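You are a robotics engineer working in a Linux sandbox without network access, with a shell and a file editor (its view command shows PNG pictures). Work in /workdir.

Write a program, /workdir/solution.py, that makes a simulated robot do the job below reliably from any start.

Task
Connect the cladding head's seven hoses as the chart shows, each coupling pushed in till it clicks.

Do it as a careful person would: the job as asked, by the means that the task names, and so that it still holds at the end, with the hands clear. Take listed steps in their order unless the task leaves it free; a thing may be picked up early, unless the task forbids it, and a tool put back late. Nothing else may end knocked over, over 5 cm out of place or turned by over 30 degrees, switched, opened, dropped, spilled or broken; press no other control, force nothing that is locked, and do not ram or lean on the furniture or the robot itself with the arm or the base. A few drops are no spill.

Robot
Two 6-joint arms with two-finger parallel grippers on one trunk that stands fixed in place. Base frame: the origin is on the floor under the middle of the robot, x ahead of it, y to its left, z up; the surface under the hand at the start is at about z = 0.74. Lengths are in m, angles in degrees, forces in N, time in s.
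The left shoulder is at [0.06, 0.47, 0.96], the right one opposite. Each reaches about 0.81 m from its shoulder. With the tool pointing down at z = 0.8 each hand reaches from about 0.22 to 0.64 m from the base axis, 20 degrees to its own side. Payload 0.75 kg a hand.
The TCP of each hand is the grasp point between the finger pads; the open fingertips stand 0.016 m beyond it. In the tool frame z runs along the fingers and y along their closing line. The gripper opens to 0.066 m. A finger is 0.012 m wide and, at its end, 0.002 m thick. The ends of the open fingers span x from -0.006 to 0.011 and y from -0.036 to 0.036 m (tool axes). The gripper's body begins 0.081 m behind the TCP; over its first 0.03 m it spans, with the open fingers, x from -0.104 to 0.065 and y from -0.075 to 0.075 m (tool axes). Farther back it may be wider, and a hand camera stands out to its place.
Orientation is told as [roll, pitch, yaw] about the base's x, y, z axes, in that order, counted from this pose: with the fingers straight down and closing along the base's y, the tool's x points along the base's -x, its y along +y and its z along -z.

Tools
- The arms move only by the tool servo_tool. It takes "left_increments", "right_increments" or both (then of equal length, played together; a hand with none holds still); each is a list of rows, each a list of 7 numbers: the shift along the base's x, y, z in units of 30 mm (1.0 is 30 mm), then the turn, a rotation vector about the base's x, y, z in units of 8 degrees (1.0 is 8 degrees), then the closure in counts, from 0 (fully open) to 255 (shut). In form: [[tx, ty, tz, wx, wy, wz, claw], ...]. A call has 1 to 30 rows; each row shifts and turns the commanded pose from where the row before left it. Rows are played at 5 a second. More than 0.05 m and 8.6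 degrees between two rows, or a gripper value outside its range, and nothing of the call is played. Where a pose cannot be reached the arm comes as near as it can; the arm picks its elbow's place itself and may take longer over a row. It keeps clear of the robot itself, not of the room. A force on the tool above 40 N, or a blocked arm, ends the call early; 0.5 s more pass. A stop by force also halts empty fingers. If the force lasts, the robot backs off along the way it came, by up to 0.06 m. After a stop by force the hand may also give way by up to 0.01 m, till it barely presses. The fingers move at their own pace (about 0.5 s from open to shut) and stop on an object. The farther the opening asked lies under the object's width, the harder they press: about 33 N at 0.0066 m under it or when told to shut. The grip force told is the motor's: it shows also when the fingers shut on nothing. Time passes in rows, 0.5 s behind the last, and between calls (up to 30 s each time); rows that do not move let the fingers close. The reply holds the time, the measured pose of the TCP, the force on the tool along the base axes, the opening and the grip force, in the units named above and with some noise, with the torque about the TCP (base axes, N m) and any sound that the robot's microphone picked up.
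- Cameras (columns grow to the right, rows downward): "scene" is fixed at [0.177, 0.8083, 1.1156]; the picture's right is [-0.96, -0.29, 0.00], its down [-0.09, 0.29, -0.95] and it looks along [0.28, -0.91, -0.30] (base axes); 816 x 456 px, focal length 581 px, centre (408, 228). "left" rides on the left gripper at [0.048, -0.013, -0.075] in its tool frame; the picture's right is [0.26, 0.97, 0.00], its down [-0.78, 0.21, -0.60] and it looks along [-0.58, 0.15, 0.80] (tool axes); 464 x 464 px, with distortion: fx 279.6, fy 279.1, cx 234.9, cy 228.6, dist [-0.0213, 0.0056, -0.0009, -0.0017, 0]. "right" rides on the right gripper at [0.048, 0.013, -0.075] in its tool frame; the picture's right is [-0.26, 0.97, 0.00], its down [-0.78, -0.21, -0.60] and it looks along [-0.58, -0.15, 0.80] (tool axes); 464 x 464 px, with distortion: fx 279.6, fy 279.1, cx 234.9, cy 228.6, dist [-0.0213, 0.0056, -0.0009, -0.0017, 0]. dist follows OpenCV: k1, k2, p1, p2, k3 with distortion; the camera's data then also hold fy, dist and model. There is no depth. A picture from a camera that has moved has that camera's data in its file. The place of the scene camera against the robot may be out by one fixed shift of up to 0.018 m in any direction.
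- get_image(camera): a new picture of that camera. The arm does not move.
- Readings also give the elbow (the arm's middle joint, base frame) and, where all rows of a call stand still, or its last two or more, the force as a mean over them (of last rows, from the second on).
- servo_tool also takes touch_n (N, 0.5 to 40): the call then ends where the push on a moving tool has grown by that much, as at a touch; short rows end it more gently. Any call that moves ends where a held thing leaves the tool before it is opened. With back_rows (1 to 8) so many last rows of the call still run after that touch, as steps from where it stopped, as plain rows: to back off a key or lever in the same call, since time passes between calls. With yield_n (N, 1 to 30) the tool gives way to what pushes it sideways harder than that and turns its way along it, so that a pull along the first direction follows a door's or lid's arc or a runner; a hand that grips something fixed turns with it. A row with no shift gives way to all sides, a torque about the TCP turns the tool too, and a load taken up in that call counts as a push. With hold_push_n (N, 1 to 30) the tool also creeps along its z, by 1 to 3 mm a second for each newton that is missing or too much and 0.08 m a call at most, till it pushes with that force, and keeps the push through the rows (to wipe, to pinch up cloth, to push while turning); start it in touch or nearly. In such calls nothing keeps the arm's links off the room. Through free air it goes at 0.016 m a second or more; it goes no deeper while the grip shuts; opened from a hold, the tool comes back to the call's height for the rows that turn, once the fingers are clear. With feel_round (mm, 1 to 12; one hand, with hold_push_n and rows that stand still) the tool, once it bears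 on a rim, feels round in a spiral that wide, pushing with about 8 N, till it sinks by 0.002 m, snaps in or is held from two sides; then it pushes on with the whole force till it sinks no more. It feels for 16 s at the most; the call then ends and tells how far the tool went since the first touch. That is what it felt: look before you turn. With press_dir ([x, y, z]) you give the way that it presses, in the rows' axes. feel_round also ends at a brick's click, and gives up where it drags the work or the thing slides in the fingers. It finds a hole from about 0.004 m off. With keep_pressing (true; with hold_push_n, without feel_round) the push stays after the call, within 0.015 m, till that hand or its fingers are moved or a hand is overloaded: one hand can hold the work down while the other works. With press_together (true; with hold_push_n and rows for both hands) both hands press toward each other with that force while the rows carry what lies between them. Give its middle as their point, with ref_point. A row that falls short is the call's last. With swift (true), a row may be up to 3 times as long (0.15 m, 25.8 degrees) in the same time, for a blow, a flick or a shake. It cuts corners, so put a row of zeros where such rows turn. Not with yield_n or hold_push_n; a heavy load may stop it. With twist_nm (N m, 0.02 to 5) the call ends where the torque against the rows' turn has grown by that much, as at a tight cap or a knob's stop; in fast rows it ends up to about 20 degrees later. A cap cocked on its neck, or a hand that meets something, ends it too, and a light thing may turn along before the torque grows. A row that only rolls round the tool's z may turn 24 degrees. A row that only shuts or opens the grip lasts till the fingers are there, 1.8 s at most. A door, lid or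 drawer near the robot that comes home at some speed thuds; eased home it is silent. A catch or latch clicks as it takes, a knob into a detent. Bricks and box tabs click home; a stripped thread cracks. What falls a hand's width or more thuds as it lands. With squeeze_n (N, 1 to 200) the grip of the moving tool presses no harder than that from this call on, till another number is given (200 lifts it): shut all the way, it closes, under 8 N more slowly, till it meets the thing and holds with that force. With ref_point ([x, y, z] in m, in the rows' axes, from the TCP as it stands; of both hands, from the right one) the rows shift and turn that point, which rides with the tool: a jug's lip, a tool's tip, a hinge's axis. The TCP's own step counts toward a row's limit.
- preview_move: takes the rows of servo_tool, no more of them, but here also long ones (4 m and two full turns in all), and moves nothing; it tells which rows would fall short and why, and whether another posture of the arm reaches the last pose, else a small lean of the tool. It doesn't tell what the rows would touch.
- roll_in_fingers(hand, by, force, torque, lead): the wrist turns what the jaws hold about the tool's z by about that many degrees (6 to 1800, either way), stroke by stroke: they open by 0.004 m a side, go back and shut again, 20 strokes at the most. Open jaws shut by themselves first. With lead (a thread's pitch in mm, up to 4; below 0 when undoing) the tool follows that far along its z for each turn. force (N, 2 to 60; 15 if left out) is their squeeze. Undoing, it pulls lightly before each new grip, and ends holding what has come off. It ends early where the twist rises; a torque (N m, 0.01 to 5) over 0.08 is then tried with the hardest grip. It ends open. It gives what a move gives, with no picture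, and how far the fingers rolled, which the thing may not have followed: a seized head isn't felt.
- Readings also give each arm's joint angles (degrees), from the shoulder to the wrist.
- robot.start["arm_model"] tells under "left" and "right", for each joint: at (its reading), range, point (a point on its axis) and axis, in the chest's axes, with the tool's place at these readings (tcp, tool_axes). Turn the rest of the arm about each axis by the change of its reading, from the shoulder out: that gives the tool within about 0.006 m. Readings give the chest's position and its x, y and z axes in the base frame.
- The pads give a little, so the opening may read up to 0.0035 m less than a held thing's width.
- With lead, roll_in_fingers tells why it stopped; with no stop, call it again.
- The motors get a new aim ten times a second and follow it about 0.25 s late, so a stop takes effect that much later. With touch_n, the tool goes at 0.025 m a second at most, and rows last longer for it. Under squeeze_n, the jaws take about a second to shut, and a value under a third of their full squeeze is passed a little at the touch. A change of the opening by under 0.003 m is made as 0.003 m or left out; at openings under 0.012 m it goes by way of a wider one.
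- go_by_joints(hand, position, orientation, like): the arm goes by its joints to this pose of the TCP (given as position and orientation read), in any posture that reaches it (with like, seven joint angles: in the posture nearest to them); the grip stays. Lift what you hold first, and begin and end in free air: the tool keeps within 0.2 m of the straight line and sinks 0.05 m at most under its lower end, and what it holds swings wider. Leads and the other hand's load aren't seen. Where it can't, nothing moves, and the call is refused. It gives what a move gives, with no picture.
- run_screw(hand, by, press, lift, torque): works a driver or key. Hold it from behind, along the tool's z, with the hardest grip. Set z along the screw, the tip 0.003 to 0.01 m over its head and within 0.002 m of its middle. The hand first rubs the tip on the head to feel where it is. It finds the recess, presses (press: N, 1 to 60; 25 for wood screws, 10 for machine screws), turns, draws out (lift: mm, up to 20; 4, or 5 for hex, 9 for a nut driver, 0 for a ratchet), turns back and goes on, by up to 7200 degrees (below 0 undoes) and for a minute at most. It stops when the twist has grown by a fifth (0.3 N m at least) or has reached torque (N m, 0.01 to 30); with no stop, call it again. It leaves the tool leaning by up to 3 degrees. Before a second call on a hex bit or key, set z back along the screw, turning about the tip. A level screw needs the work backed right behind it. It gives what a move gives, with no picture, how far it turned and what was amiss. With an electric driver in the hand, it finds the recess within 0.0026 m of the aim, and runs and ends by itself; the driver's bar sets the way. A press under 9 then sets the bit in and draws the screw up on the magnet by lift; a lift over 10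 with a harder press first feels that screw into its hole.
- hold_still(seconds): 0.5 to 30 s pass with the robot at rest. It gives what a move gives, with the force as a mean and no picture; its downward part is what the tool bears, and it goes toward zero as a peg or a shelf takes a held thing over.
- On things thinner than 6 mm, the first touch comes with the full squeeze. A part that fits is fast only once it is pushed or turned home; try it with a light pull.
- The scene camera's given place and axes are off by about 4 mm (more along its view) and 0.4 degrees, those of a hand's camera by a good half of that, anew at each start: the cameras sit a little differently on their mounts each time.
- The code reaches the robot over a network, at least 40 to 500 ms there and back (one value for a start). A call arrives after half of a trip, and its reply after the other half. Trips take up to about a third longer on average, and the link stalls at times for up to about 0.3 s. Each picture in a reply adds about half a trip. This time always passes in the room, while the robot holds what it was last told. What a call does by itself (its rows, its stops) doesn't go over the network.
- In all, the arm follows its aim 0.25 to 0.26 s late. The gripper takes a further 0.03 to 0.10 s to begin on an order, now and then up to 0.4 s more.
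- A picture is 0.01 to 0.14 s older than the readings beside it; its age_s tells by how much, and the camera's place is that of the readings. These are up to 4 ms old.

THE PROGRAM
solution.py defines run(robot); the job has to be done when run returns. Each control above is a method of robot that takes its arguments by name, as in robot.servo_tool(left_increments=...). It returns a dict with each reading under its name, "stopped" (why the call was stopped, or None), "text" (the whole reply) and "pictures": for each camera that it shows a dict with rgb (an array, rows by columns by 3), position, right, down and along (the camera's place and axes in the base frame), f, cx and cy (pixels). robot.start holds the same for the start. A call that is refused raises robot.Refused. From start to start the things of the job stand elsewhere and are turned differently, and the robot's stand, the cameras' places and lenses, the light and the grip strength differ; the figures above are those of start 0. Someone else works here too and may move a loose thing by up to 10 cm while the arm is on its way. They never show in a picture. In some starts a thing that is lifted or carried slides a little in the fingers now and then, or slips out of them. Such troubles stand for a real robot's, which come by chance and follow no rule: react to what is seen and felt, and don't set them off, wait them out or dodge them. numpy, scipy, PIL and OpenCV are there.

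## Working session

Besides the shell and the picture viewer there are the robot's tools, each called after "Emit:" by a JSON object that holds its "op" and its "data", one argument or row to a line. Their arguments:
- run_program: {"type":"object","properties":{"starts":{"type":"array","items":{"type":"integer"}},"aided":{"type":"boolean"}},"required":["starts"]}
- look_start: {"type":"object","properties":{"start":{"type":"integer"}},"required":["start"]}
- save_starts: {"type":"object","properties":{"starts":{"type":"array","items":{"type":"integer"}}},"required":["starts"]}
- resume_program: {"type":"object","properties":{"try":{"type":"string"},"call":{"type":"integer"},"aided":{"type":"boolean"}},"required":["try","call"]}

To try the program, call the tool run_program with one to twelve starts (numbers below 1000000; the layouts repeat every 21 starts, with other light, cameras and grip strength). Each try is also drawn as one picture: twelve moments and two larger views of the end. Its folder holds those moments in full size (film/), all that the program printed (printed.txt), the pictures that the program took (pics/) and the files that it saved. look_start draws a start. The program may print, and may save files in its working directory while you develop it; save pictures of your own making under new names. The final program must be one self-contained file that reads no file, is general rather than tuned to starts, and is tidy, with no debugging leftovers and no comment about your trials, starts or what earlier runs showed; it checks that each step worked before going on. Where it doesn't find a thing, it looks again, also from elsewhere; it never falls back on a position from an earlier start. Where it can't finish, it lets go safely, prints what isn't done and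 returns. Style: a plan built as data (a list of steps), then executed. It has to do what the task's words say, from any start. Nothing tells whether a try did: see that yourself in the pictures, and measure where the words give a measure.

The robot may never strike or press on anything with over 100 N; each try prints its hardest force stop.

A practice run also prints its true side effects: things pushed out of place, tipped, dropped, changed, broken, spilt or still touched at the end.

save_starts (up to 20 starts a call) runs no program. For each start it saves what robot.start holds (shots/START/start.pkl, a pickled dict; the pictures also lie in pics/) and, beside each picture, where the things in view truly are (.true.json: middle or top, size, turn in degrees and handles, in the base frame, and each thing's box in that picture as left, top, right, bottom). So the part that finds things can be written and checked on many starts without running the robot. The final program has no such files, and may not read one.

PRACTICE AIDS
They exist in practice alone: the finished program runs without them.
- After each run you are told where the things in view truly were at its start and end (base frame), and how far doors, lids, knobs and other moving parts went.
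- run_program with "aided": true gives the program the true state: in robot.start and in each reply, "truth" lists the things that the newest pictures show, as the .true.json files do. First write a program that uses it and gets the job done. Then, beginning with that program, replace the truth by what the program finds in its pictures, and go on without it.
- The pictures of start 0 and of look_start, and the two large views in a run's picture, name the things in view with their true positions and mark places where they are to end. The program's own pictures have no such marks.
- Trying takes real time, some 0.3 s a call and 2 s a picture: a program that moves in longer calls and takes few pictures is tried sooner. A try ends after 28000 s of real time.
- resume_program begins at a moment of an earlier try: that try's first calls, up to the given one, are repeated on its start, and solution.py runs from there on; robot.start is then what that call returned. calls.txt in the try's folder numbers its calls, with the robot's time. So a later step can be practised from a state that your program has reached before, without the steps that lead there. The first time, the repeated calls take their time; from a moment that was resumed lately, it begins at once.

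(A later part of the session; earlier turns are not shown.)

```bash
cd /workdir && cat parts/p50_hand.py parts/p55_grasp.py parts/p60_cell.py
```

```text
# ---------------------------------------------------------------- the hands

OPEN, SHUT = 0.066, 0.0
# How far each joint trails its command through friction, and how stiff it is (N m a radian).
SLACK = np.radians([0.1, 0.7, 0.35, 0.15, 0.15, 0.15])
STIFFNESS = np.array([70.0, 250.0, 330.0, 65.0, 115.0, 18.0])
NO_FORCE = np.zeros(3)


class Hand:
    """One arm. Its poses are true ones, with the gauged errors taken out."""

    def __init__(self, robot, name):
        self.robot, self.name, self.side = robot, name, SIDE[name]
        self.model = ArmModel(robot.start, name)
        self.opening = OPEN
        self.open_free = None
        self.slack = np.zeros(6)
        self.heard = ""
        self.take_readings(robot.start)
        self.aim = self.told

    def take_readings(self, reply):
        angles = Rotation.from_euler("xyz", reply[f"{self.name}_orientation"], degrees=True)
        self.told = np.array(reply[f"{self.name}_position"]), angles.as_matrix() @ TOOL_DOWN
        self.q = self.model.refined(np.radians(reply[f"{self.name}_joint angles"])[JOINTS], *self.told)
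        self.p, self.R = self.model.true_tool(self.q)
        self.force = np.array(reply[f"{self.name}_force"])
        self.width = reply[f"{self.name}_gripper_width"]
        self.stopped = reply.get("stopped")
        self.heard += str(reply.get("heard") or "")

    def look(self):
        view = self.model.view(self.robot.get_image(camera=self.name)["pictures"][self.name], self.name, self.q)
        if self.open_free is not None and self.opening == OPEN:
            view.free = self.open_free
        return view

    def posture(self, p, R, near=None):
        """The joint readings that put the tool at a pose with the wrist bent forward, or None."""
        model = self.model
        for seed in (near, model.seed(p, R)):
            q = None if seed is None else model.solve(p, R, seed)
            if q is not None and q[4] > 0:
                return q - model.offsets(model.weight_torques(q), model.errors)
        return None

    def strain(self, p, R):
        """How near a pose is to the end of the arm's reach: 0 well within it, infinite beyond."""
        q, model = self.posture(p, R), self.model
        if q is None or q[4] < 0.2 or (np.abs(q - model.limits.T) < 0.06).any():
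            return np.inf
        stretch = np.linalg.norm(model.chain(q)[2][4] - model.points[1])
        return np.inf if stretch > 0.587 else max(0, stretch - 0.54) / 0.025 + max(0, 0.35 - q[4]) / 0.1

    def easiest(self, options):
        """Of options (cost, p, R) the one that costs least with its strain."""
        best = np.inf, None, None
        for cost, p, R in options:
            if cost < best[0]:
                best = min(best, (cost + self.strain(p, R), p, R), key=lambda option: option[0])
        return best

    def send(self, steps, **options):
        """Plays steps (shift, turn) of the command, a row to each."""
        claw = int(round(255 * (1 - self.opening / OPEN)))
        rows = []
        for shift, spin in steps:
            n = int(max(np.linalg.norm(shift) / 0.048, np.linalg.norm(spin) / 0.146)) + 1
            rows += [[*map(float, shift / n / 0.03), *map(float, np.degrees(spin) / n / 8), claw]] * n
            self.aim = self.aim[0] + shift, turn(spin) @ self.aim[1]
        for i in range(0, len(rows), 30):
            self.take_readings(self.robot.servo_tool(**{f"{self.name}_increments": rows[i:i + 30]}, **options))
            if self.stopped:
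                self.aim, self.slack = self.told, np.zeros(6)
                break

    def play(self, postures, push=NO_FORCE, **options):
        """Goes through postures, a row to each, and presses harder by push on the way."""
        give = self.model.jacobian(self.q)[:3].T @ push / STIFFNESS
        poses, last = [self.model.chain(self.q + self.slack)], self.q
        for i, q in enumerate(postures):
            self.slack = np.clip(self.slack + 4 * (q - last), -SLACK, SLACK)
            poses.append(self.model.chain(q + self.slack + give * (i + 1) / len(postures)))
            last = q
        self.send([(b[0] - a[0], turn_of(b[1] @ a[1].T)) for a, b in zip(poses, poses[1:])], **options)

    def travel(self, poses, speed=0.25):
        """Goes through poses in free air, turning the joints evenly from one to the next."""
        path, last = [], self.q
        for p, R in poses:
            q = None if p is None else self.posture(p, R)
            if q is None:
                raise Trouble("a place is out of reach")
            (p0, R0), (p1, R1) = self.model.chain(last)[:2], self.model.chain(q)[:2]
            n = int(max(np.linalg.norm(p1 - p0) / (0.2 * speed), np.linalg.norm(turn_of(R1 @ R0.T)) / 0.12,
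                        np.abs(q - last).max() / 0.2)) + 1
            path += [last + (q - last) * (i + 1) / n for i in range(n)]
            last = q
        self.play(path)
        if self.stopped:
            raise Trouble(self.stopped)

    def step(self, p, R, push=NO_FORCE, rows=1, **options):
        """Goes straight to a pose nearby."""
        spin, path = turn_of(R @ self.R.T), [self.q]
        for share in np.arange(1, rows + 1) / rows:
            path.append(self.posture(self.p + share * (p - self.p), turn(share * spin) @ self.R, path[-1]))
            if path[-1] is None:
                raise Trouble("a place is out of reach")
        self.play(path[1:], push, **options)

    def settle(self, p, R, within=0.001, tries=3):
        """Works the tool up to a pose against the joints' friction."""
        for _ in range(tries):
            if np.linalg.norm(p - self.p) < within and np.linalg.norm(turn_of(R @ self.R.T)) < 15 * within:
                break
            self.step(p, R)

    def feel_round(self, along):
        """Presses on and feels round till the held thing sinks into a hole."""
        self.send([(np.zeros(3), np.zeros(3))] * 5, hold_push_n=8, feel_round=4, press_dir=[*map(float, along)])
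        self.aim, self.slack = self.told, np.zeros(6)

    def lead(self):
        """How far the command is ahead of the tool."""
        return self.aim[0] - self.told[0], turn_of(self.aim[1] @ self.told[1].T)

    def ease(self, lead):
        """Takes the push off by giving the command the lead that it had in free air."""
        shift, spin = self.lead()
        self.send([((lead[0] - shift) / 2, (lead[1] - spin) / 2)] * 2)

    def grip(self, opening):
        self.opening = opening
        self.send([(np.zeros(3), np.zeros(3))])

    def rise(self, by=0.06):
        """Draws the fingers back along their length."""
        self.step(self.p - by * self.R[:, 2], self.R, rows=3)


# ---------------------------------------------------------------- ways to hold a coupling

BODY_WIDTHS = 0.0110, 0.0145
HOSE_WIDTHS = 0.0025, 0.0090
BLOCK_TOP_Z = 0.80


@dataclass
class Grasp:
    """Where the fingers go round a coupling: how far behind its tip, and how far to its left and right."""
    hold: float
    left: float
    right: float
    cost: float


def find_grasp(coupling, clutter):
    """The grasp with most room for the fingers. clutter(points) tells what else lies on the bench."""
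    ahead = heading(yaw_of(coupling.axis))
    aside, across = np.cross(UP, ahead), np.arange(0.0095, 0.021, 0.001)
    grasps = []
    for cost, hold in ((0.0, 0.03), (0.3, 0.026), (0.5, 0.033), (0.8, 0.022), (1.5, 0.019)):
        stations = coupling.at(hold + np.linspace(-0.003, 0.011, 8)) - 0.002 * UP
        reaches = []
        for side in (aside, -aside):
            taken = clutter(stations[:, None] + across[:, None] * side).mean(0)
            room = across[np.argmax(np.r_[taken[:-1] > 0.2, True])]
            reaches.append(np.clip(room - 0.004, 0.0088, 0.015))
            cost += 3 * min(1.0, taken[1:4].mean() / 0.5) + (0.015 - reaches[-1]) / 0.01
        grasps.append(Grasp(hold, *reaches, cost))
    return min(grasps, key=lambda grasp: grasp.cost)


def finger_points(p, R, opening, heights=(0.0,)):
    """Points on the fingers' outer faces, at heights above their ends."""
    return p + np.array([[x, side * (opening / 2 + 0.002 + 0.43 * height), 0.016 - height]
                         for height in heights for x in (-0.0018 - 0.15 * height, 0.0086 + 0.15 * height)
                         for side in (-1, 1)]) @ R.T


def held_pose(held, tip, yaw, rise=0.0, roll=0.0):
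    """The tool's pose that puts a held coupling's tip at a place, heading along yaw."""
    left = unit([0, 1, 0] - held.axis[1] * held.axis)
    R = turn(UP * yaw) @ turn([0, -rise, 0]) @ turn([roll, 0, 0]) @ np.array([held.axis, left, np.cross(held.axis, left)])
    return tip - R @ held.tip, R


USUAL_HOLD = Coupling("white", np.array([-0.029, 0.0, 0.02]), np.array([-0.966, 0.0, 0.259]))


# ---------------------------------------------------------------- the work place

# Where a hand looks down from: x, y (to its own side) and pitch in degrees. It rests at the last one.
SURVEY = [(0.28, 0.04, -12), (0.33, 0.22, -18), (0.34, 0.41, -18)]
SECOND_SURVEY = [(0.34, 0.11, -5), (0.40, 0.31, -12), (0.36, 0.52, -15)]


def finger_free(views):
    """The part of a hand's pictures that its open fingers leave free."""
    brightest = np.max([view.rgb.max(2) / np.percentile(view.grey, 75) for view in views], 0)
    dark = cv2.morphologyEx((brightest < 0.55).astype(np.uint8), cv2.MORPH_OPEN, np.ones((5, 5)))
    return 1 - cv2.dilate(dark, np.ones((5, 5))).astype(np.float32)


class Cell:
    """The robot at its bench, with what it has found out about it."""

    def __init__(self, robot):
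        self.hands = {name: Hand(robot, name) for name in HANDS}
        self.models = {name: hand.model for name, hand in self.hands.items()}
        self.row = self.along = self.ports = self.letters = None
        self.plugged = {}

    def other(self, hand):
        return self.hands[HANDS[1 - HANDS.index(hand.name)]]

    @staticmethod
    def station(hand, x, y, pitch):
        return np.array([x, hand.side * y, 0.98]), hand_axes(0, np.radians(pitch))

    def rest(self, hand):
        p, R = self.station(hand, *SURVEY[-1])
        if np.linalg.norm(p - hand.p) > 0.03:
            hand.opening = OPEN
            hand.travel([(p, R)], speed=0.35)

    def call(self, hand):
        """Makes way for a hand."""
        self.rest(self.other(hand))
        return hand

    def gauge_arms(self):
        """Finds the arms' errors from sights of the chart and the ports, and reads the chart."""
        finder, views, sightings, middle = ChartFinder(), [], [], np.array([0.76, 0.12, 0.0])
        # x, y (to the hand's own side), z, and the hand's turn away from the chart, pitch and roll in degrees
        stations = [(0.36, 0.30, 1.00, 0, 0, 0), (0.42, 0.36, 0.86, 25, 10, -20), (0.44, 0.20, 0.85, -20, 15, 20),
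                    (0.33, 0.12, 0.98, 15, 20, 15), (0.43, 0.03, 0.85, 10, 25, -20), (0.38, 0.02, 0.92, -15, 0, -25),
                    (0.34, 0.22, 0.87, 0, 10, 0)]
        for name in HANDS:
            hand, own = self.call(self.hands[name]), []
            for x, y, z, away, pitch, roll in stations:
                p = np.array([x, hand.side * y, z])
                yaw = 0.75 * yaw_of(middle - p) + hand.side * np.radians(away)
                R = hand_axes(yaw, np.radians(pitch), hand.side * np.radians(roll))
                if np.isinf(hand.strain(p, R)):
                    continue
                hand.travel([(p, R)])
                own.append(hand.look())
                found = finder.sighting(own[-1])
                if found:
                    sightings.append((own[-1], *found))
                    p, R = found[0]
                    middle = own[-1].p + own[-1].R @ R.T @ (on_sheet([210, 120]) - p)
            hand.open_free = finger_free(own)
            for view in own:
                view.free = hand.open_free
            views += own
        chart, _, bad0 = gauge(self.models, sightings)
        for view in views:
            self.models[view.hand].place(view)
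        row, seen = find_row(views)
        for reach in (0.007, 0.003):
            holes = [(view, i, uv) for view in views for i, port in enumerate(port_places(row))
                     if np.linalg.norm(port - view.p) < 0.33 and (uv := find_hole(view, port, row[2], reach)) is not None]
            chart, row, bad = gauge(self.models, sightings, row, holes)
            for view in views:
                self.models[view.hand].place(view)
        self.row, self.ports = row, dict(zip(PORT_NAMES, port_places(row)))
        self.letters = read_letters(sightings)
        for hand in self.hands.values():
            hand.p, hand.R = hand.model.true_tool(hand.q)
        note("gauge", len(views), [sum(s[0].hand == h for s in sightings) for h in HANDS], "seen", seen, "holes", len(holes), "bad", np.percentile(bad, [50, 90, 100]), "row", row, self.letters)
        self.along = heading(row[2])
        keep(self)

    def survey(self, closely=False):
        """Looks over the whole bench."""
        stations = sorted(SURVEY + SECOND_SURVEY * closely, key=lambda station: station[1])
        first, second = sorted(self.hands.values(), key=lambda hand: abs(hand.p[1]) + hand.p[2])
        views = []
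        for hand, order in ((first, stations), (second, stations[::-1])):
            self.call(hand).opening = OPEN
            for station in order:
                p, R = self.station(hand, *station)
                if np.linalg.norm(p - hand.p) > 0.03:
                    hand.travel([(p, R)], speed=0.35)
                views.append(hand.look())
        note("SURVEY", [v.n for v in views])
        return Bench(views)

    def seated(self, port, colour):
        """A coupling as it sits when it is home in a port."""
        return Coupling(colour, self.ports[port] + HOME_DEPTH * self.along, self.along)
```

```bash
cd /workdir && cat parts/p70_skills.py parts/p90_run.py; cat exp9.py resume.py
```

```text
    # ------------------------------------------------------------ taking up and putting down

    def fingers_clear(self, p, R, opening):
        """Whether the fingers keep off the blocks and the plugged couplings."""
        points = finger_points(p, R, opening, np.arange(0, 0.07, 0.007))
        ahead = (points - self.ports["1"]) @ self.along
        if ((ahead > -0.003) & (points[:, 2] < BLOCK_TOP_Z + 0.004)).any():
            return False
        for port, colour in self.plugged.items():
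            body = (self.seated(port, colour).at(np.arange(0.015, 0.055, 0.005)) - p) @ R
            height = 0.016 - body[:, 2]
            if ((height > -0.009) & (np.abs(body[:, 0] - 0.0034) < 0.014 + 0.15 * height)
                    & (np.abs(body[:, 1]) < opening / 2 + 0.01 + 0.43 * height)).any():
                return False
        return True

    def grasp_pose(self, hand, coupling, grasp):
        """The cost and the tool's pose for a grasp; the cost is infinite where the hand can't get at it."""
        held, opening, options = coupling.at(grasp.hold), grasp.left + grasp.right, []
        for pitch, roll in itertools.product((15, 21, 9, 27), (0, 10, -10)):
            R = hand_axes(yaw_of(coupling.axis), np.radians(pitch) + np.arcsin(coupling.axis[2]), np.radians(roll))
            z = max(TABLE_Z + 0.0012, held[2] - 0.0062) - finger_points(0, R, opening)[:, 2].min()
            p = held + R[:, 2] * (z - held[2]) / R[2, 2] + R[:, 1] * (grasp.left - grasp.right) / 2
            if self.fingers_clear(p, R, opening):
                options.append((grasp.cost + abs(pitch - 16) / 10 + abs(roll) / 8, p, R))
        return hand.easiest(options)

    def take_up(self, hand, coupling, grasp):
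        """Takes a loose coupling by its body and tells how it lies in the fingers."""
        _, p, R = self.grasp_pose(self.call(hand), coupling, grasp)
        hand.opening = OPEN
        aside = np.sign(R[1, 1] * hand.side) * R[:, 1]
        hand.travel([hand.easiest((i, p - 0.085 * R[:, 2] + shift * aside, R)
                                  for i, shift in enumerate((0.045, -0.045, 0.0)))[1:]])
        views = [hand.look()]
        near = [found for found in spot_couplings(views[0])
                if found.colour == coupling.colour and found.gap(coupling) < 0.012]
        coupling = fit_coupling(views, min(near, key=coupling.gap) if near else coupling, lying)
        if coupling.score < 0.3:
            raise Trouble("the coupling is no longer where it lay")
        _, p, R = self.grasp_pose(hand, coupling, grasp)
        if p is None:
            raise Trouble("the fingers can't get at the coupling")
        hand.travel([(p - 0.04 * R[:, 2], R)])
        views.append(hand.look())
        coupling = fit_coupling(views, coupling, lambda tip, axis: 0.3 * lying(tip, axis))
        if coupling.score < 0.3:
            raise Trouble("the coupling is no longer where it lay")
        grasp = find_grasp(coupling, lambda points: sum(
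            sample(shares(views[1])[colour], views[1].project(points)) for colour in COLOURS))
        _, p, R = self.grasp_pose(hand, coupling, grasp)
        note("take", hand.name, coupling.colour, coupling.tip, round(np.degrees(yaw_of(coupling.axis))), "slope", round(coupling.axis[2], 2), "score", round(coupling.score, 2), grasp)
        if p is None:
            raise Trouble("the fingers can't get at the coupling")
        hand.opening = grasp.left + grasp.right
        for above in (0.022, 0.013, 0.005, 0.0):
            hand.step(p - above * R[:, 2], R, rows=2)
        note("   down", ((hand.p - p) * 1000).round(1), hand.force)
        hand.grip(SHUT)
        if not BODY_WIDTHS[0] < hand.width < BODY_WIDTHS[1]:
            raise Trouble("the fingers missed the coupling's body")
        view = hand.look()
        p, R = view.tool
        axis = unit(coupling.axis - R[:, 1] * (coupling.axis @ R[:, 1]))
        between = Coupling(coupling.colour, coupling.tip - R[:, 1] * ((coupling.tip - p) @ R[:, 1]), axis)
        held = fit_coupling([view], between, lambda tip, axis: np.array(
            [(tip - 0.028 * axis - between.at(0.028))[2] / 0.0004, (axis - between.axis)[2] / 0.012])).in_tool(p, R)
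        note("   held", hand.width, (held.tip * 1000).round(1), held.axis.round(3), round(held.score, 2))
        if held.score < 0.25:
            raise Trouble("the coupling can't be made out in the fingers")
        hand.rise()
        self.check_hold(hand)
        return held

    @staticmethod
    def check_hold(hand):
        if hand.width < BODY_WIDTHS[0]:
            raise Trouble("the coupling slipped out of the fingers")

    @staticmethod
    def carrying(hand, held, tip, rise=0, yaw=0.0):
        """The cost and pose of carrying a coupling at a place, turned as little from yaw as the reach allows."""
        options = [(inward / 15 + roll / 15 + more / 10,
                    *held_pose(held, np.array(tip), yaw - hand.side * np.radians(inward), np.radians(rise + more),
                               -hand.side * np.radians(roll)))
                   for inward, roll, more in itertools.product((0, 20, 40), (0, 15, 30), (0, 15, 30))]
        return hand.easiest(sorted(options, key=lambda option: option[0]))

    def laying(self, hand, held, y, side):
        """The costs and poses that lay a hanging hose down with its free end to one side of y."""
        return [self.carrying(hand, held, [x, y + side * aside, z], rise) for x, aside, z, rise in
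                ((0.395, 0.16, 1.175, 25), (0.395, 0.16, 1.09, 20), (0.385, 0.08, 0.995, 10), (0.405, 0.02, 0.89, 0))]

    def hang_and_lay(self, hand, held, y, side):
        """Lifts a whole hose off the bench by one end, and lays its other end down to one side of y."""
        x0, y0, _ = held.in_base(hand.p, hand.R).tip
        inward = hand.side * max(hand.side * y0, 0.06)
        way = [self.carrying(hand, held, [(x0 + 0.4) / 2, (y0 + inward) / 2, 0.97], 10),
               self.carrying(hand, held, [0.4, inward, 1.175], 25)]
        down = self.laying(hand, held, y, side)
        hand.travel([pose[1:] for pose in way + down[:1]], speed=0.18)
        self.check_hold(hand)
        hand.travel([pose[1:] for pose in down[1:]], speed=0.15)
        self.check_hold(hand)

    def carry(self, hand, held, y):
        """Carries the end of a hose whose other end is plugged over to y."""
        now = held.in_base(hand.p, hand.R)
        way = [self.carrying(hand, held, [(now.tip[0] + 0.4) / 2, now.tip[1], 0.88], yaw=yaw_of(now.axis) * 0.7),
               self.carrying(hand, held, [0.42, (now.tip[1] + 3 * y) / 4, 0.88])]
        hand.travel([pose[1:] for pose in way if np.isfinite(pose[0])], speed=0.15)
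        self.check_hold(hand)

    def put_down(self, hand, held, tip, yaw):
        """Lays a held coupling on the bench and lets it go."""
        _, p, R = self.setting_down(hand, held, tip, yaw)
        hand.travel([(p if p is None else p + 0.04 * UP, R), (p, R)], speed=0.1)
        hand.grip(0.026)
        hand.rise(0.08)

    @staticmethod
    def setting_down(hand, held, tip, yaw):
        return hand.easiest((roll / 15, *held_pose(held, tip + 0.008 * UP, yaw, 0.0, -hand.side * np.radians(roll)))
                            for roll in (0, 10, 20, 28))

    def passing_place(self, giver, bench):
        """A clear place where one hand can put a coupling down for the other: its tip and heading."""
        taker, options = self.other(giver), []
        ring = np.array([radius * heading(yaw) for radius in (0.008, 0.02, 0.032) for yaw in np.arange(12) * np.pi / 6])
        yaw = taker.side * np.radians(35)
        for x, y in itertools.product(np.arange(0.36, 0.45, 0.02), np.arange(0.03, 0.13, 0.015)):
            coupling = Coupling("white", np.array([x, taker.side * y, LYING_Z]), heading(yaw))
            cost = self.setting_down(giver, USUAL_HOLD, coupling.tip, yaw)[0]
            options.append((0.5 * cost + 12 * bench.clutter(coupling.at(0.028) + ring).mean() + abs(y - 0.09) / 0.04,
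                            coupling.tip))
        return min(options, key=lambda option: option[0])[1], yaw

    def let_go(self, hand):
        """Puts down whatever a hand holds, and takes the hand up."""
        if hand.opening == SHUT and hand.width > HOSE_WIDTHS[0] and hand.p[2] > TABLE_Z + 0.035:
            y = hand.side * max(hand.side * hand.p[1], 0.05)
            with contextlib.suppress(Trouble):
                hand.step(hand.p - 0.02 * self.along + 0.015 * UP, hand.R, rows=2)
                self.put_down(hand, USUAL_HOLD, np.array([0.42, y, LYING_Z]), 0.0)
        if hand.opening == SHUT:
            hand.grip(0.024)
        if hand.p[2] < 0.83:
            with contextlib.suppress(Trouble):
                hand.rise()

    # ------------------------------------------------------------ plugging

    def plugging(self, hand, held, port):
        """The cost of plugging a held coupling into a port, and the tool's axes for it."""
        tip = self.ports[port] + 0.009 * self.along
        return hand.easiest((roll / 12, *held_pose(held, tip, self.row[2], 0.0, -hand.side * np.radians(roll)))
                            for roll in (0, 7, 14, 20, 25, 30))[::2]

    def line_up(self, hand, held, port):
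        """Brings a held coupling in front of a port. Gives it as it now lies in the fingers, and the
        tool's pose at which its tip enters."""
        now, mouth = held, self.ports[port]
        for gap in (0.028, 0.013, 0.013):
            R = self.plugging(hand, now, port)[1]
            if R is None:
                raise Trouble("the port is out of reach with this hold")
            p = mouth - gap * self.along - R @ now.tip
            if np.linalg.norm(p - hand.p) > 0.04:
                hand.travel([(p - 0.035 * self.along + 0.035 * UP, R), (p - 0.008 * self.along + 0.004 * UP, R)], speed=0.12)
            hand.step(p - 0.004 * self.along, R, rows=2)
            hand.step(p, R)
            self.check_hold(hand)
            view = hand.look()
            last, now = now, track(view, held)
            pixel = find_hole(view, self.ports[port], self.row[2], 0.004)
            if pixel is not None:
                ray = view.rays(pixel)[0]
                mouth = view.p + ray * ((self.ports[port] - view.p) @ ray)
            note("   line", port, gap, "moved", ((now.tip - held.tip) * 1000).round(1), round(np.degrees(np.arcsin(now.axis[2]) - np.arcsin(held.axis[2])), 1), "score", round(now.score, 2), "hole", pixel is not None and ((mouth - self.ports[port]) * 1000).round(1))
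            if now.score < 0.2 or not 0.0 < now.axis[2] < 0.6 or not 0.012 < -now.tip[0] < 0.042:
                raise Trouble("the coupling has shifted too far in the fingers")
            if gap < 0.02 and now.gap(last) < 0.002:
                break
        R = turn(np.cross(R @ now.axis, self.along)) @ R
        return now, mouth - R @ now.tip, R

    def depth(self, hand, p):
        return (hand.p - p) @ self.along

    def press_on(self, hand, p, R, further, harder):
        """Goes on along the line through p, pressing harder."""
        hand.step(p + (self.depth(hand, p) + further) * self.along, R, harder * self.along, rows=1 + int(harder / 5))

    def start_in(self, hand, held, port):
        """Puts a held coupling's nipple well into a port, so that it stays there by itself."""
        for by_feel in (False, False, True, False, True):
            now, p, R = self.line_up(hand, held, port)
            for gap in (0.008, 0.004, 0.0015):
                hand.step(p - gap * self.along, R)
            self.check_hold(hand)
            lead, idle = hand.lead(), hand.force @ self.along
            note("   front", ((hand.p - p) * 1000).round(1), hand.force)
            if by_feel:
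                hand.feel_round(self.along)
            else:
                self.press_on(hand, p, R, 0.0035, 0.0)
                for _ in range(7):
                    self.press_on(hand, p, R, 0.002, 1.5)
                    note("      in", ((hand.p - p) * 1000).round(1), hand.force)
                    load, depth = idle - hand.force @ self.along, self.depth(hand, p)
                    if hand.stopped or depth > 0.0085 or load > (12 if depth > 0.0035 else 7):
                        break
            view = hand.look()
            now = track(view, held)
            depth = (now.in_base(*view.tool).tip - self.ports[port]) @ self.along
            hand.ease(lead)
            note("   entered?", round(depth * 1000, 1), "score", round(now.score, 2), "feel", by_feel, "eased", hand.force)
            self.check_hold(hand)
            if depth > 0.0045:
                return now.in_base(*view.tool)
            if depth < 0.003:
                held = track(view, held, (self.ports[port] + 0.0005 * self.along, self.along))
            for _ in range(4):
                if self.depth(hand, p) > -0.01:
                    self.press_on(hand, p, R, -0.007, 0.0)
        raise Trouble("the nipple did not go into the port")

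    def in_port(self, view, port, colour):
        """How deep a picture shows a coupling in a port, or None."""
        mouth = self.ports[port]

        def prior(tip, axis):
            off = tip - mouth
            return np.r_[(off - self.along * (off @ self.along)) / 0.0007, (axis - self.along) / 0.04]
        found = max((fit_coupling([view], Coupling(colour, mouth + depth * self.along, self.along), prior)
                     for depth in (0.004, 0.0085, HOME_DEPTH)), key=lambda found: found.score)
        note("      in port", port, round((found.tip - mouth) @ self.along * 1000, 1), round(found.score, 2))
        return (found.tip - mouth) @ self.along if found.score > 0.2 else None

    def push_home(self, hand, coupling, port):
        """Takes a started coupling by the hose behind its ferrule, and pushes it in till it clicks."""
        R, depth = hand.R, (coupling.tip - self.ports[port]) @ self.along
        for _ in range(4):
            hand.grip(0.021)
            pads = self.ports[port] + (depth - 0.0555) * self.along
            p = pads - R @ [0.0034, 0.0, 0.0095]
            hand.step(p, R, rows=2)
            hand.settle(p, R, tries=2)
            hand.grip(SHUT)
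            note("   regrip", ((hand.p - p) * 1000).round(1), hand.width, hand.force)
            if HOSE_WIDTHS[0] < hand.width < HOSE_WIDTHS[1]:
                lead, idle, p = hand.lead(), hand.force @ self.along, hand.p
                for _ in range(14):
                    load = -hand.force @ self.along
                    if hand.stopped or hand.width < HOSE_WIDTHS[0] or load > 34 or self.depth(hand, p) > 0.022:
                        break
                    self.press_on(hand, p, R, 0.0005, 6.0 if load < 14 else 3.5)
                    note("      push", ((hand.p - p) * 1000).round(1), hand.force, hand.heard)
                    if "snap" in hand.heard:
                        break
                hand.ease(lead)
                note("   eased", ((hand.p - p) * 1000).round(1), hand.force)
            hand.grip(0.021)
            depth = self.in_port(hand.look(), port, coupling.colour)
            if "snap" in hand.heard or depth is None:
                break
        hand.rise()
        if "snap" not in hand.heard:
            raise Trouble("the coupling did not click")

    def plug(self, hand, held, port):
        hand.heard = ""
        self.push_home(hand, self.start_in(hand, held, port), port)
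        self.plugged[port] = held.colour
        note("PLUGGED", port)

    # ------------------------------------------------------------ the steps of the plan

    def plug_costs(self, port):
        return {hand: self.plugging(hand, USUAL_HOLD, port)[0] for hand in self.hands.values()}

    def fetch_costs(self, coupling, grasp):
        """For each hand: what it costs to get a coupling into it, and the hand that has to take it up."""
        direct = {hand: self.grasp_pose(hand, coupling, grasp)[0] for hand in self.hands.values()}
        return {hand: min((direct[hand], hand), (direct[self.other(hand)] + PASSING_COST, self.other(hand)),
                          key=lambda option: option[0]) for hand in direct}

    def first_end_options(self, ports):
        """The ways to begin a hose: cost, port, hand, the side of its free end, and whether it curls that way."""
        options = []
        for (port, last), side in itertools.product((ports, ports[::-1]), (1, -1)):
            y = self.ports[port][1]
            for hand, cost in self.plug_costs(port).items():
                if np.isfinite(cost):
                    cost += 0.5 * max(pose[0] for pose in self.laying(hand, USUAL_HOLD, y, side))
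                    cost += 3 * (side * (self.ports[last][1] - y) < 0) + 20 * (abs(y + side * 0.2) > 0.54)
                if np.isfinite(cost):
                    landed = Coupling("white", np.array([0.34, y + side * 0.18, LYING_Z]), heading(side * np.pi / 2))
                    fetch = self.fetch_costs(landed, Grasp(0.03, 0.015, 0.015, 0.0))
                    cost += min(fetch[taker][0] + more for taker, more in self.plug_costs(last).items())
                    options.append((cost, port, hand, side))
        return options

    def plug_first_end(self, colour, ports, closely):
        """Plugs one end of a loose hose into one of two ports; tells whether that is done."""
        bench, options, beginnings = self.survey(closely), [], self.first_end_options(ports)
        for coupling in bench.of_colour(colour):
            grasp, curl = find_grasp(coupling, bench.clutter), bench.curl(coupling)
            fetch = self.fetch_costs(coupling, grasp)
            for cost, port, hand, side in beginnings:
                options.append((cost + fetch[hand][0] + 2.5 * (curl != side), coupling, grasp, curl, fetch[hand][1], port, hand, side))
        if not options or np.isinf(min(option[0] for option in options)):
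            raise Trouble(f"no loose {colour} coupling can be taken up")
        cost, coupling, grasp, curl, giver, port, hand, side = min(options, key=lambda option: option[0])
        note("FIRST", colour, port, hand.name, "side", side, "curl", curl, "giver", giver.name, "cost", round(cost, 1), "at", coupling.tip, "of", len(bench.of_colour(colour)))
        held = self.take_up(giver, coupling, grasp)
        if giver is not hand:
            tip, yaw = self.passing_place(giver, bench)
            self.hang_and_lay(giver, held, tip[1] + giver.side * 0.03, giver.side)
            self.put_down(giver, held, tip, yaw)
            return False
        self.hang_and_lay(hand, held, self.ports[port][1], side)
        self.plug(hand, held, port)
        return True

    def plug_second_end(self, colour, ports, closely):
        """Plugs the free end of a begun hose into the other port; tells whether that is done."""
        first, port = sorted(ports, key=lambda port: port not in self.plugged)
        bench = self.survey(closely)
        mates = bench.mates(self.seated(first, colour))
        note("mates", [(c.tip.round(3).tolist(), round(v, 1), round(bench.way(c, self.seated(first, colour))[0], 1)) for c, v in sorted(mates.items(), key=lambda m: m[1])[:2]], len(mates))
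        if not mates:
            raise Trouble(f"the free end of the {colour} hose is not to be seen")
        coupling = min(mates, key=mates.get)
        grasp = find_grasp(coupling, bench.clutter)
        fetch = self.fetch_costs(coupling, grasp)
        cost, hand = min(((fetch[hand][0] + cost, hand) for hand, cost in self.plug_costs(port).items()), key=lambda option: option[0])
        giver = fetch[hand][1]
        note("SECOND", colour, port, hand.name, "giver", giver.name, "cost", round(cost, 1), "at", coupling.tip, round(np.degrees(yaw_of(coupling.axis))), "dy", round(coupling.at(0.02)[1] - self.ports[first][1], 3))
        if np.isinf(cost):
            raise Trouble(f"the free end of the {colour} hose can't be taken up")
        held = self.take_up(giver, coupling, grasp)
        if giver is not hand:
            tip, yaw = self.passing_place(giver, bench)
            self.carry(giver, held, tip[1])
            self.put_down(giver, held, tip, yaw)
            return False
        self.carry(hand, held, self.ports[port][1])
        self.plug(hand, held, port)
        return True

    def connect(self, colour, *ports):
        """Connects two ports by a hose of a colour."""
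        troubles = 0
        for _ in range(10):
            done = sum(port in self.plugged for port in ports)
            if done == 2:
                return
            try:
                (self.plug_first_end, self.plug_second_end)[done](colour, ports, troubles > 1)
            except Trouble as trouble:
                troubles += 1
                note("TROUBLE", trouble)
                for hand in self.hands.values():
                    self.let_go(hand)
        if not all(port in self.plugged for port in ports):
            raise Trouble(f"the {colour} hose from {ports[0]} to {ports[1]} is not connected")


PASSING_COST = 8.0


def run(robot):
    cell = Cell(robot)
    cell.gauge_arms()
    white = sorted(zip("1234", cell.letters), key=lambda ports: PORT_NAMES.index(ports[0]) - PORT_NAMES.index(ports[1]))
    links = [("green", "ARGON", "GAS"), *(("white", *ports) for ports in white), ("blue", "COLD", "IN"), ("red", "WARM", "OUT")]
    for link in links:
        try:
            cell.connect(*link)
        except Trouble as trouble:
            print(trouble)
    cell.survey()
    for hand in cell.hands.values():
        cell.rest(hand)
exec(open('/workdir/devhook.py').read()); exec(open('/workdir/resume.py').read())
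def run(robot):
    cell = resumed(Spy(robot), '014_start2', 76); hand = cell.hands['left']; along = cell.along; M = hand.model
    p, R, lead = hand.p, hand.R, hand.lead()
    tau = lambda: (M.jacobian(hand.q)[:3, 0] @ hand.force)
    def say(t):
        print(t, ((hand.p - p) * 1000).round(1), hand.force, 'tau1', tau().round(1), 'lag', np.degrees(M.solve(*hand.aim, hand.q) - hand.q).round(1), hand.heard, str(hand.stopped)[:70], hand.width)
    def wiggle(shift, spin, cycles=2):
        qa = M.solve(*hand.aim, hand.q); pad = hand.p + hand.R @ [0.0034, 0, 0.0095]
        dq = hand.posture(pad + shift + turn(spin) @ (hand.p - pad), turn(spin) @ hand.R, hand.q) - hand.posture(hand.p, hand.R, hand.q)
        poses = [M.chain(qa + s * (dq + np.clip(4 * dq, -SLACK, SLACK))) for s in [0] + [1, 1, -1, -1] * cycles + [0]]
        hand.send([(b[0] - a[0], turn_of(b[1] @ a[1].T)) for a, b in zip(poses, poses[1:])])
        return dq
    for _ in range(1): cell.press_on(hand, p, R, 0.0005, 6.0)
    say('pre'); N = np.zeros(3); side = np.cross(UP, along)
    for want in np.arange(4, 7.2, 0.5):
        lag = abs(np.degrees(M.solve(*hand.aim, hand.q) - hand.q)[0])
        cell.press_on(hand, p, R, 0.0, (want - lag) * 2.5); say('pre')
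        dq = wiggle(N, 0.12 * along); say('roll')
        if hand.stopped or 'snap' in hand.heard: break
    print(np.degrees(dq))
# dev: rebuilds a Cell at a call of an earlier run
import glob, re
def resumed(robot, run, call):
    d = sorted(glob.glob(f'/workdir/runs/{run}*'))[0]; C = pickle.load(open(d + '/cal.pkl', 'rb'))
    now = robot.start; robot.start = C['start']; cell = Cell(robot); CALLS[0] = call
    for h in HANDS: cell.models[h].errors = C['errors'][h]; cell.hands[h].open_free = C['free'][h].astype(np.float32)
    cell.row = C['row']; cell.along = heading(cell.row[2]); cell.ports = dict(zip(PORT_NAMES, port_places(cell.row))); cell.letters = C['letters']
    with open(d + '/log.pkl', 'rb') as f:
        while True:
            n, name, kw, rep = pickle.load(f)
            if name == 'servo_tool':
                k = cell.hands['left' if 'left_increments' in kw else 'right']
                for row in kw[f'{k.name}_increments']:
                    k.aim = k.aim[0] + 0.03 * np.array(row[:3]), turn(np.radians(8 * np.array(row[3:6]))) @ k.aim[1]
                    k.opening = OPEN * (1 - row[6] / 255)
                k.take_readings(rep); k.heard = ''
                if k.stopped or 'feel_round' in kw: k.aim = k.told
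            if n >= call: break
    for line in open(d + '/notes.txt'):
        m = re.match(r'\[(\d+) .*PLUGGED (\w+)', line)
        if m and int(m[1]) <= call: cell.plugged[m[2]] = {'IN': 'blue', 'COLD': 'blue', 'OUT': 'red', 'WARM': 'red', 'GAS': 'green', 'ARGON': 'green'}.get(m[2], 'white')
    pickle.dump(C, open('cal.pkl', 'wb'))
    return cell
```

```bash
cd /workdir && cat dev.py dv.py t_p.py t_m.py ev.sh t_snap.py t_ent.py; ls runs; cat runs/014_start0/notes.txt | cut -c1-170 | head -120
```

```text
exec(open('/workdir/devhook.py').read())
_run = run
def run(robot):
    _run(Spy(robot)); note('END')
from sol import *
import pickle,glob
from mont import mont
np.set_printoptions(precision=4,suppress=True,linewidth=180)
def rundir(r): return sorted(glob.glob(f'/workdir/runs/{r}*'))[0] if not r.startswith('/') else r
def cal(r): return pickle.load(open(rundir(r)+'/cal.pkl','rb'))
def views(r,lo=0,hi=99999,place=True):
    C=cal(r); M={h:ArmModel(C['start'],h) for h in HANDS}; out=[]
    for h in HANDS: M[h].errors=C['errors'][h]
    for f in sorted(glob.glob(rundir(r)+'/v/*.pkl')):
        if not lo<=int(f[-8:-4])<=hi: continue
        d=pickle.load(open(f,'rb')); v=View.__new__(View); v.__dict__.update(d); v.paints=v.shares=None
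        v.rgb=np.ascontiguousarray(cv2.imdecode(d['png'],1)[...,::-1]); v.grey=cv2.cvtColor(v.rgb,cv2.COLOR_RGB2GRAY).astype(np.float32)
        v.free=C['free'][v.hand].astype(np.float32) if d['opening']==OPEN else np.ones(v.grey.shape,np.float32)
        if place: M[v.hand].place(v)
        out.append(v)
    return out
def bgr(v): 
    im=np.ascontiguousarray(v.rgb[...,::-1]).copy(); return im
def label(im,t): cv2.putText(im,str(t),(3,14),0,0.5,(0,255,255),1); return im
def log(r):
    out=[]
    with open(rundir(r)+'/log.pkl','rb') as f:
        while True:
            try: out.append(pickle.load(f))
            except EOFError: return out
COL={'white':(255,0,255),'red':(0,255,255),'green':(0,0,255),'blue':(0,255,0)}
def draw(im,v,c,scale=1,org=(0,0),col=None,r=1):
    for p in v.project(outline(c.tip,c.axis,v.p)[0]): cv2.circle(im,tuple(np.round(((p-org+0.5)*scale-0.5)*16).astype(int).tolist()),r*16,col or COL[c.colour],-1,cv2.LINE_AA,4)
    return im
def crop(v,c,half=0.04,size=240):
    uv=v.project(c.at(0.022)); h=int(half*280/np.linalg.norm(c.tip-v.p)); o=np.round(uv-h).astype(int)
    big=cv2.copyMakeBorder(bgr(v),300,300,300,300,0); im=cv2.resize(big[o[1]+300:o[1]+300+2*h,o[0]+300:o[0]+300+2*h],(size,size),interpolation=cv2.INTER_CUBIC)
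    return draw(im,v,c,size/(2*h),o)
def topview(V,xs=(0.62,0.1),ys=(0.75,-0.75),px=0.002,z=0.744,power=4):
    y,x=np.meshgrid(np.arange(*ys,-px),np.arange(*xs,-px)); X=np.stack([x,y,0*x+z],-1); A=0;B=0
    for v in V:
        uv=v.project(X); d=np.linalg.norm(X-v.p,axis=-1); c=np.clip((v.p-X)@UP/d,0,1)
        w=(sample(v.free,uv)>0.99)*(c/d**2)**power; A=A+sample(v.rgb.astype(np.float32),uv)*w[...,None]; B=B+w
    return np.ascontiguousarray((A/(B[...,None]+1e-20))[...,::-1]).astype(np.uint8)
def topix(P,xs=(0.62,0.1),ys=(0.75,-0.75),px=0.002): P=np.atleast_2d(P); return np.round(np.c_[(ys[0]-P[:,1])/px,(xs[0]-P[:,0])/px]*16).astype(np.int32)
from dv import *
import time,sol
sol.NOTES=True
class R_: pass
def cell_of(r):
    C=cal(r); rb=R_(); rb.start=C['start']; c=Cell(rb)
    for h in HANDS: c.models[h].errors=C['errors'][h]; c.hands[h].open_free=C['free'][h].astype(np.float32)
    c.row=C['row']; c.along=heading(c.row[2]); c.ports=dict(zip(PORT_NAMES,port_places(c.row))); return c
if __name__=='__main__':
  for s in (0,3):
    r=f'013_start{s}'; c=cell_of(r); B=Bench(views(r,31)); print(s,c.row,len(B.loose))
    for ports in (('ARGON','GAS'),('2','D'),('1','B'),('4','C'),('3','A'),('COLD','IN')):
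        t=time.time(); print(ports,[(round(a,1),b,h.name[0],sd) for a,b,h,sd in c.first_end_options(ports)],round(time.time()-t,1))
    for k in B.loose:
        g=find_grasp(k,B.clutter); print(k.colour,k.tip.round(3),B.curl(k),round(g.cost,1),g.hold,[(round(a,1),h.name[0]) for a,h in c.fetch_costs(k,g).values()],end=' | ')
    t=time.time(); print([c.passing_place(h,B) for h in c.hands.values()],time.time()-t)
from t_p import *
def show(r,lo,hi,plugged=(),px=0.0012,ys=(0.65,-0.45),xs=(0.60,0.14),paths=True):
    c=cell_of(r); V=views(r,lo,hi); B=Bench(V)
    im=topview(V,xs,ys,px,power=6); k=dict(xs=xs,ys=ys,px=px)
    for i,q in enumerate(B.loose):
        a,b=topix(np.array([q.tip,q.at(0.045)]),**k); cv2.line(im,tuple(a.tolist()),tuple(b.tolist()),COL[q.colour],1,cv2.LINE_AA,4)
        cv2.putText(im,f'{i}:{q.score:.2f}',tuple((a//16+[4,-4]).tolist()),0,0.4,(0,255,255),1)
    return c,V,B,im,k
if __name__=='__main__':
    import sys
    r,lo,hi=sys.argv[1],int(sys.argv[2]),int(sys.argv[3])
    c,V,B,im,k=show(r,lo,hi)
    for i,q in enumerate(B.loose): print(i,q.colour,q.tip.round(3),round(np.degrees(yaw_of(q.axis))),round(q.score,2))
    cv2.imwrite('tmp/a.png',im)
#!/bin/bash
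# events of a run: ev.sh 014_start1 [from] [to]
grep -E "FIRST|SECOND|TROUBLE|PLUGGED|mates|END|DRAG|pop|stopped" /workdir/runs/$1/notes.txt | sed -E 's/ [0-9]+r\]/]/; s/np.float64//g' | cut -c1-${4:-170} | sed -n "${2:-1},${3:-999}p"
import re,sys,glob
for r in sys.argv[1:]:
    print(r); cur=[]; port=None; hand=None
    for l in open(sorted(glob.glob(f'/workdir/runs/{r}*'))[0]+'/notes.txt'):
        m=re.search(r'(FIRST|SECOND) (\w+) (\w+) (\w+)',l)
        if m: port,hand=m[3],m[4]
        if 'regrip' in l: cur=[]; blocked=False; w=re.search(r'\] (0\.\d+)',l[15:])[1]
        if 'blocked' in l: blocked=True
        m=re.search(r'push \[([^\]]*)\] \[([^\]]*)\] ?(\w*)',l)
        if m: cur.append((m[1].split(),m[2].split(),m[3]))
        m=re.search(r'in port (\w+) (\S+) (\S+)',l)
        if m and cur:
            print('  ',port,hand[0],w,' '.join(f'{float(a[0]):.1f}:{-float(f[0]):.0f}' for a,f,s in cur[-4:]),'side',cur[-1-blocked][1][1:],'SNAP' if cur[-1][2] else '-','B' if blocked else '', m[2],m[3]); cur=[]
import re,sys,glob,numpy as np
out=[]
for r in sys.argv[1:]:
    seq=[]
    for l in open(sorted(glob.glob(f'/workdir/runs/{r}*'))[0]+'/notes.txt'):
        if ' front ' in l: seq=[]
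        m=re.search(r' in \[([^\]]*)\] \[([^\]]*)\]',l)
        if m: seq.append((float(m[1].split()[0]),-float(m[2].split()[0])))
        m=re.search(r'entered\? (\S+) score (\S+) feel (\w+)',l)
        if m: out.append([float(m[1]),m[3][0],r[4:],l.split()[0][1:],' '.join(f'{a:.1f}:{b:.0f}' for a,b in seq),None])
        m=re.search(r'regrip \[[^\]]*\] (\S+)',l)
        if m and out[-1][-1] is None: out[-1][-1]=m[1]
out.sort()
for o in out:
    if o[0]<7.6: print(*o)
print(len(out),np.percentile([o[0] for o in out],[25,50,75,100]))
003_start0
005_start0
005_start2
005_start21
005_start5
006_start0
007_start0
008_start0
009_start13
009_start20
009_start21
009_start5
010_start20
010_start21
011_start0
011_start20
012_start0
012_start20
013_start0
013_start12
013_start3
013_start4
013_start6
013_start8
014_start1
014_start15
014_start2
014_start20
015_start2
016_start2
017_start2
018_start2
019_start2
020_start2
021_start2cat: runs/014_start0/notes.txt: No such file or directory
```

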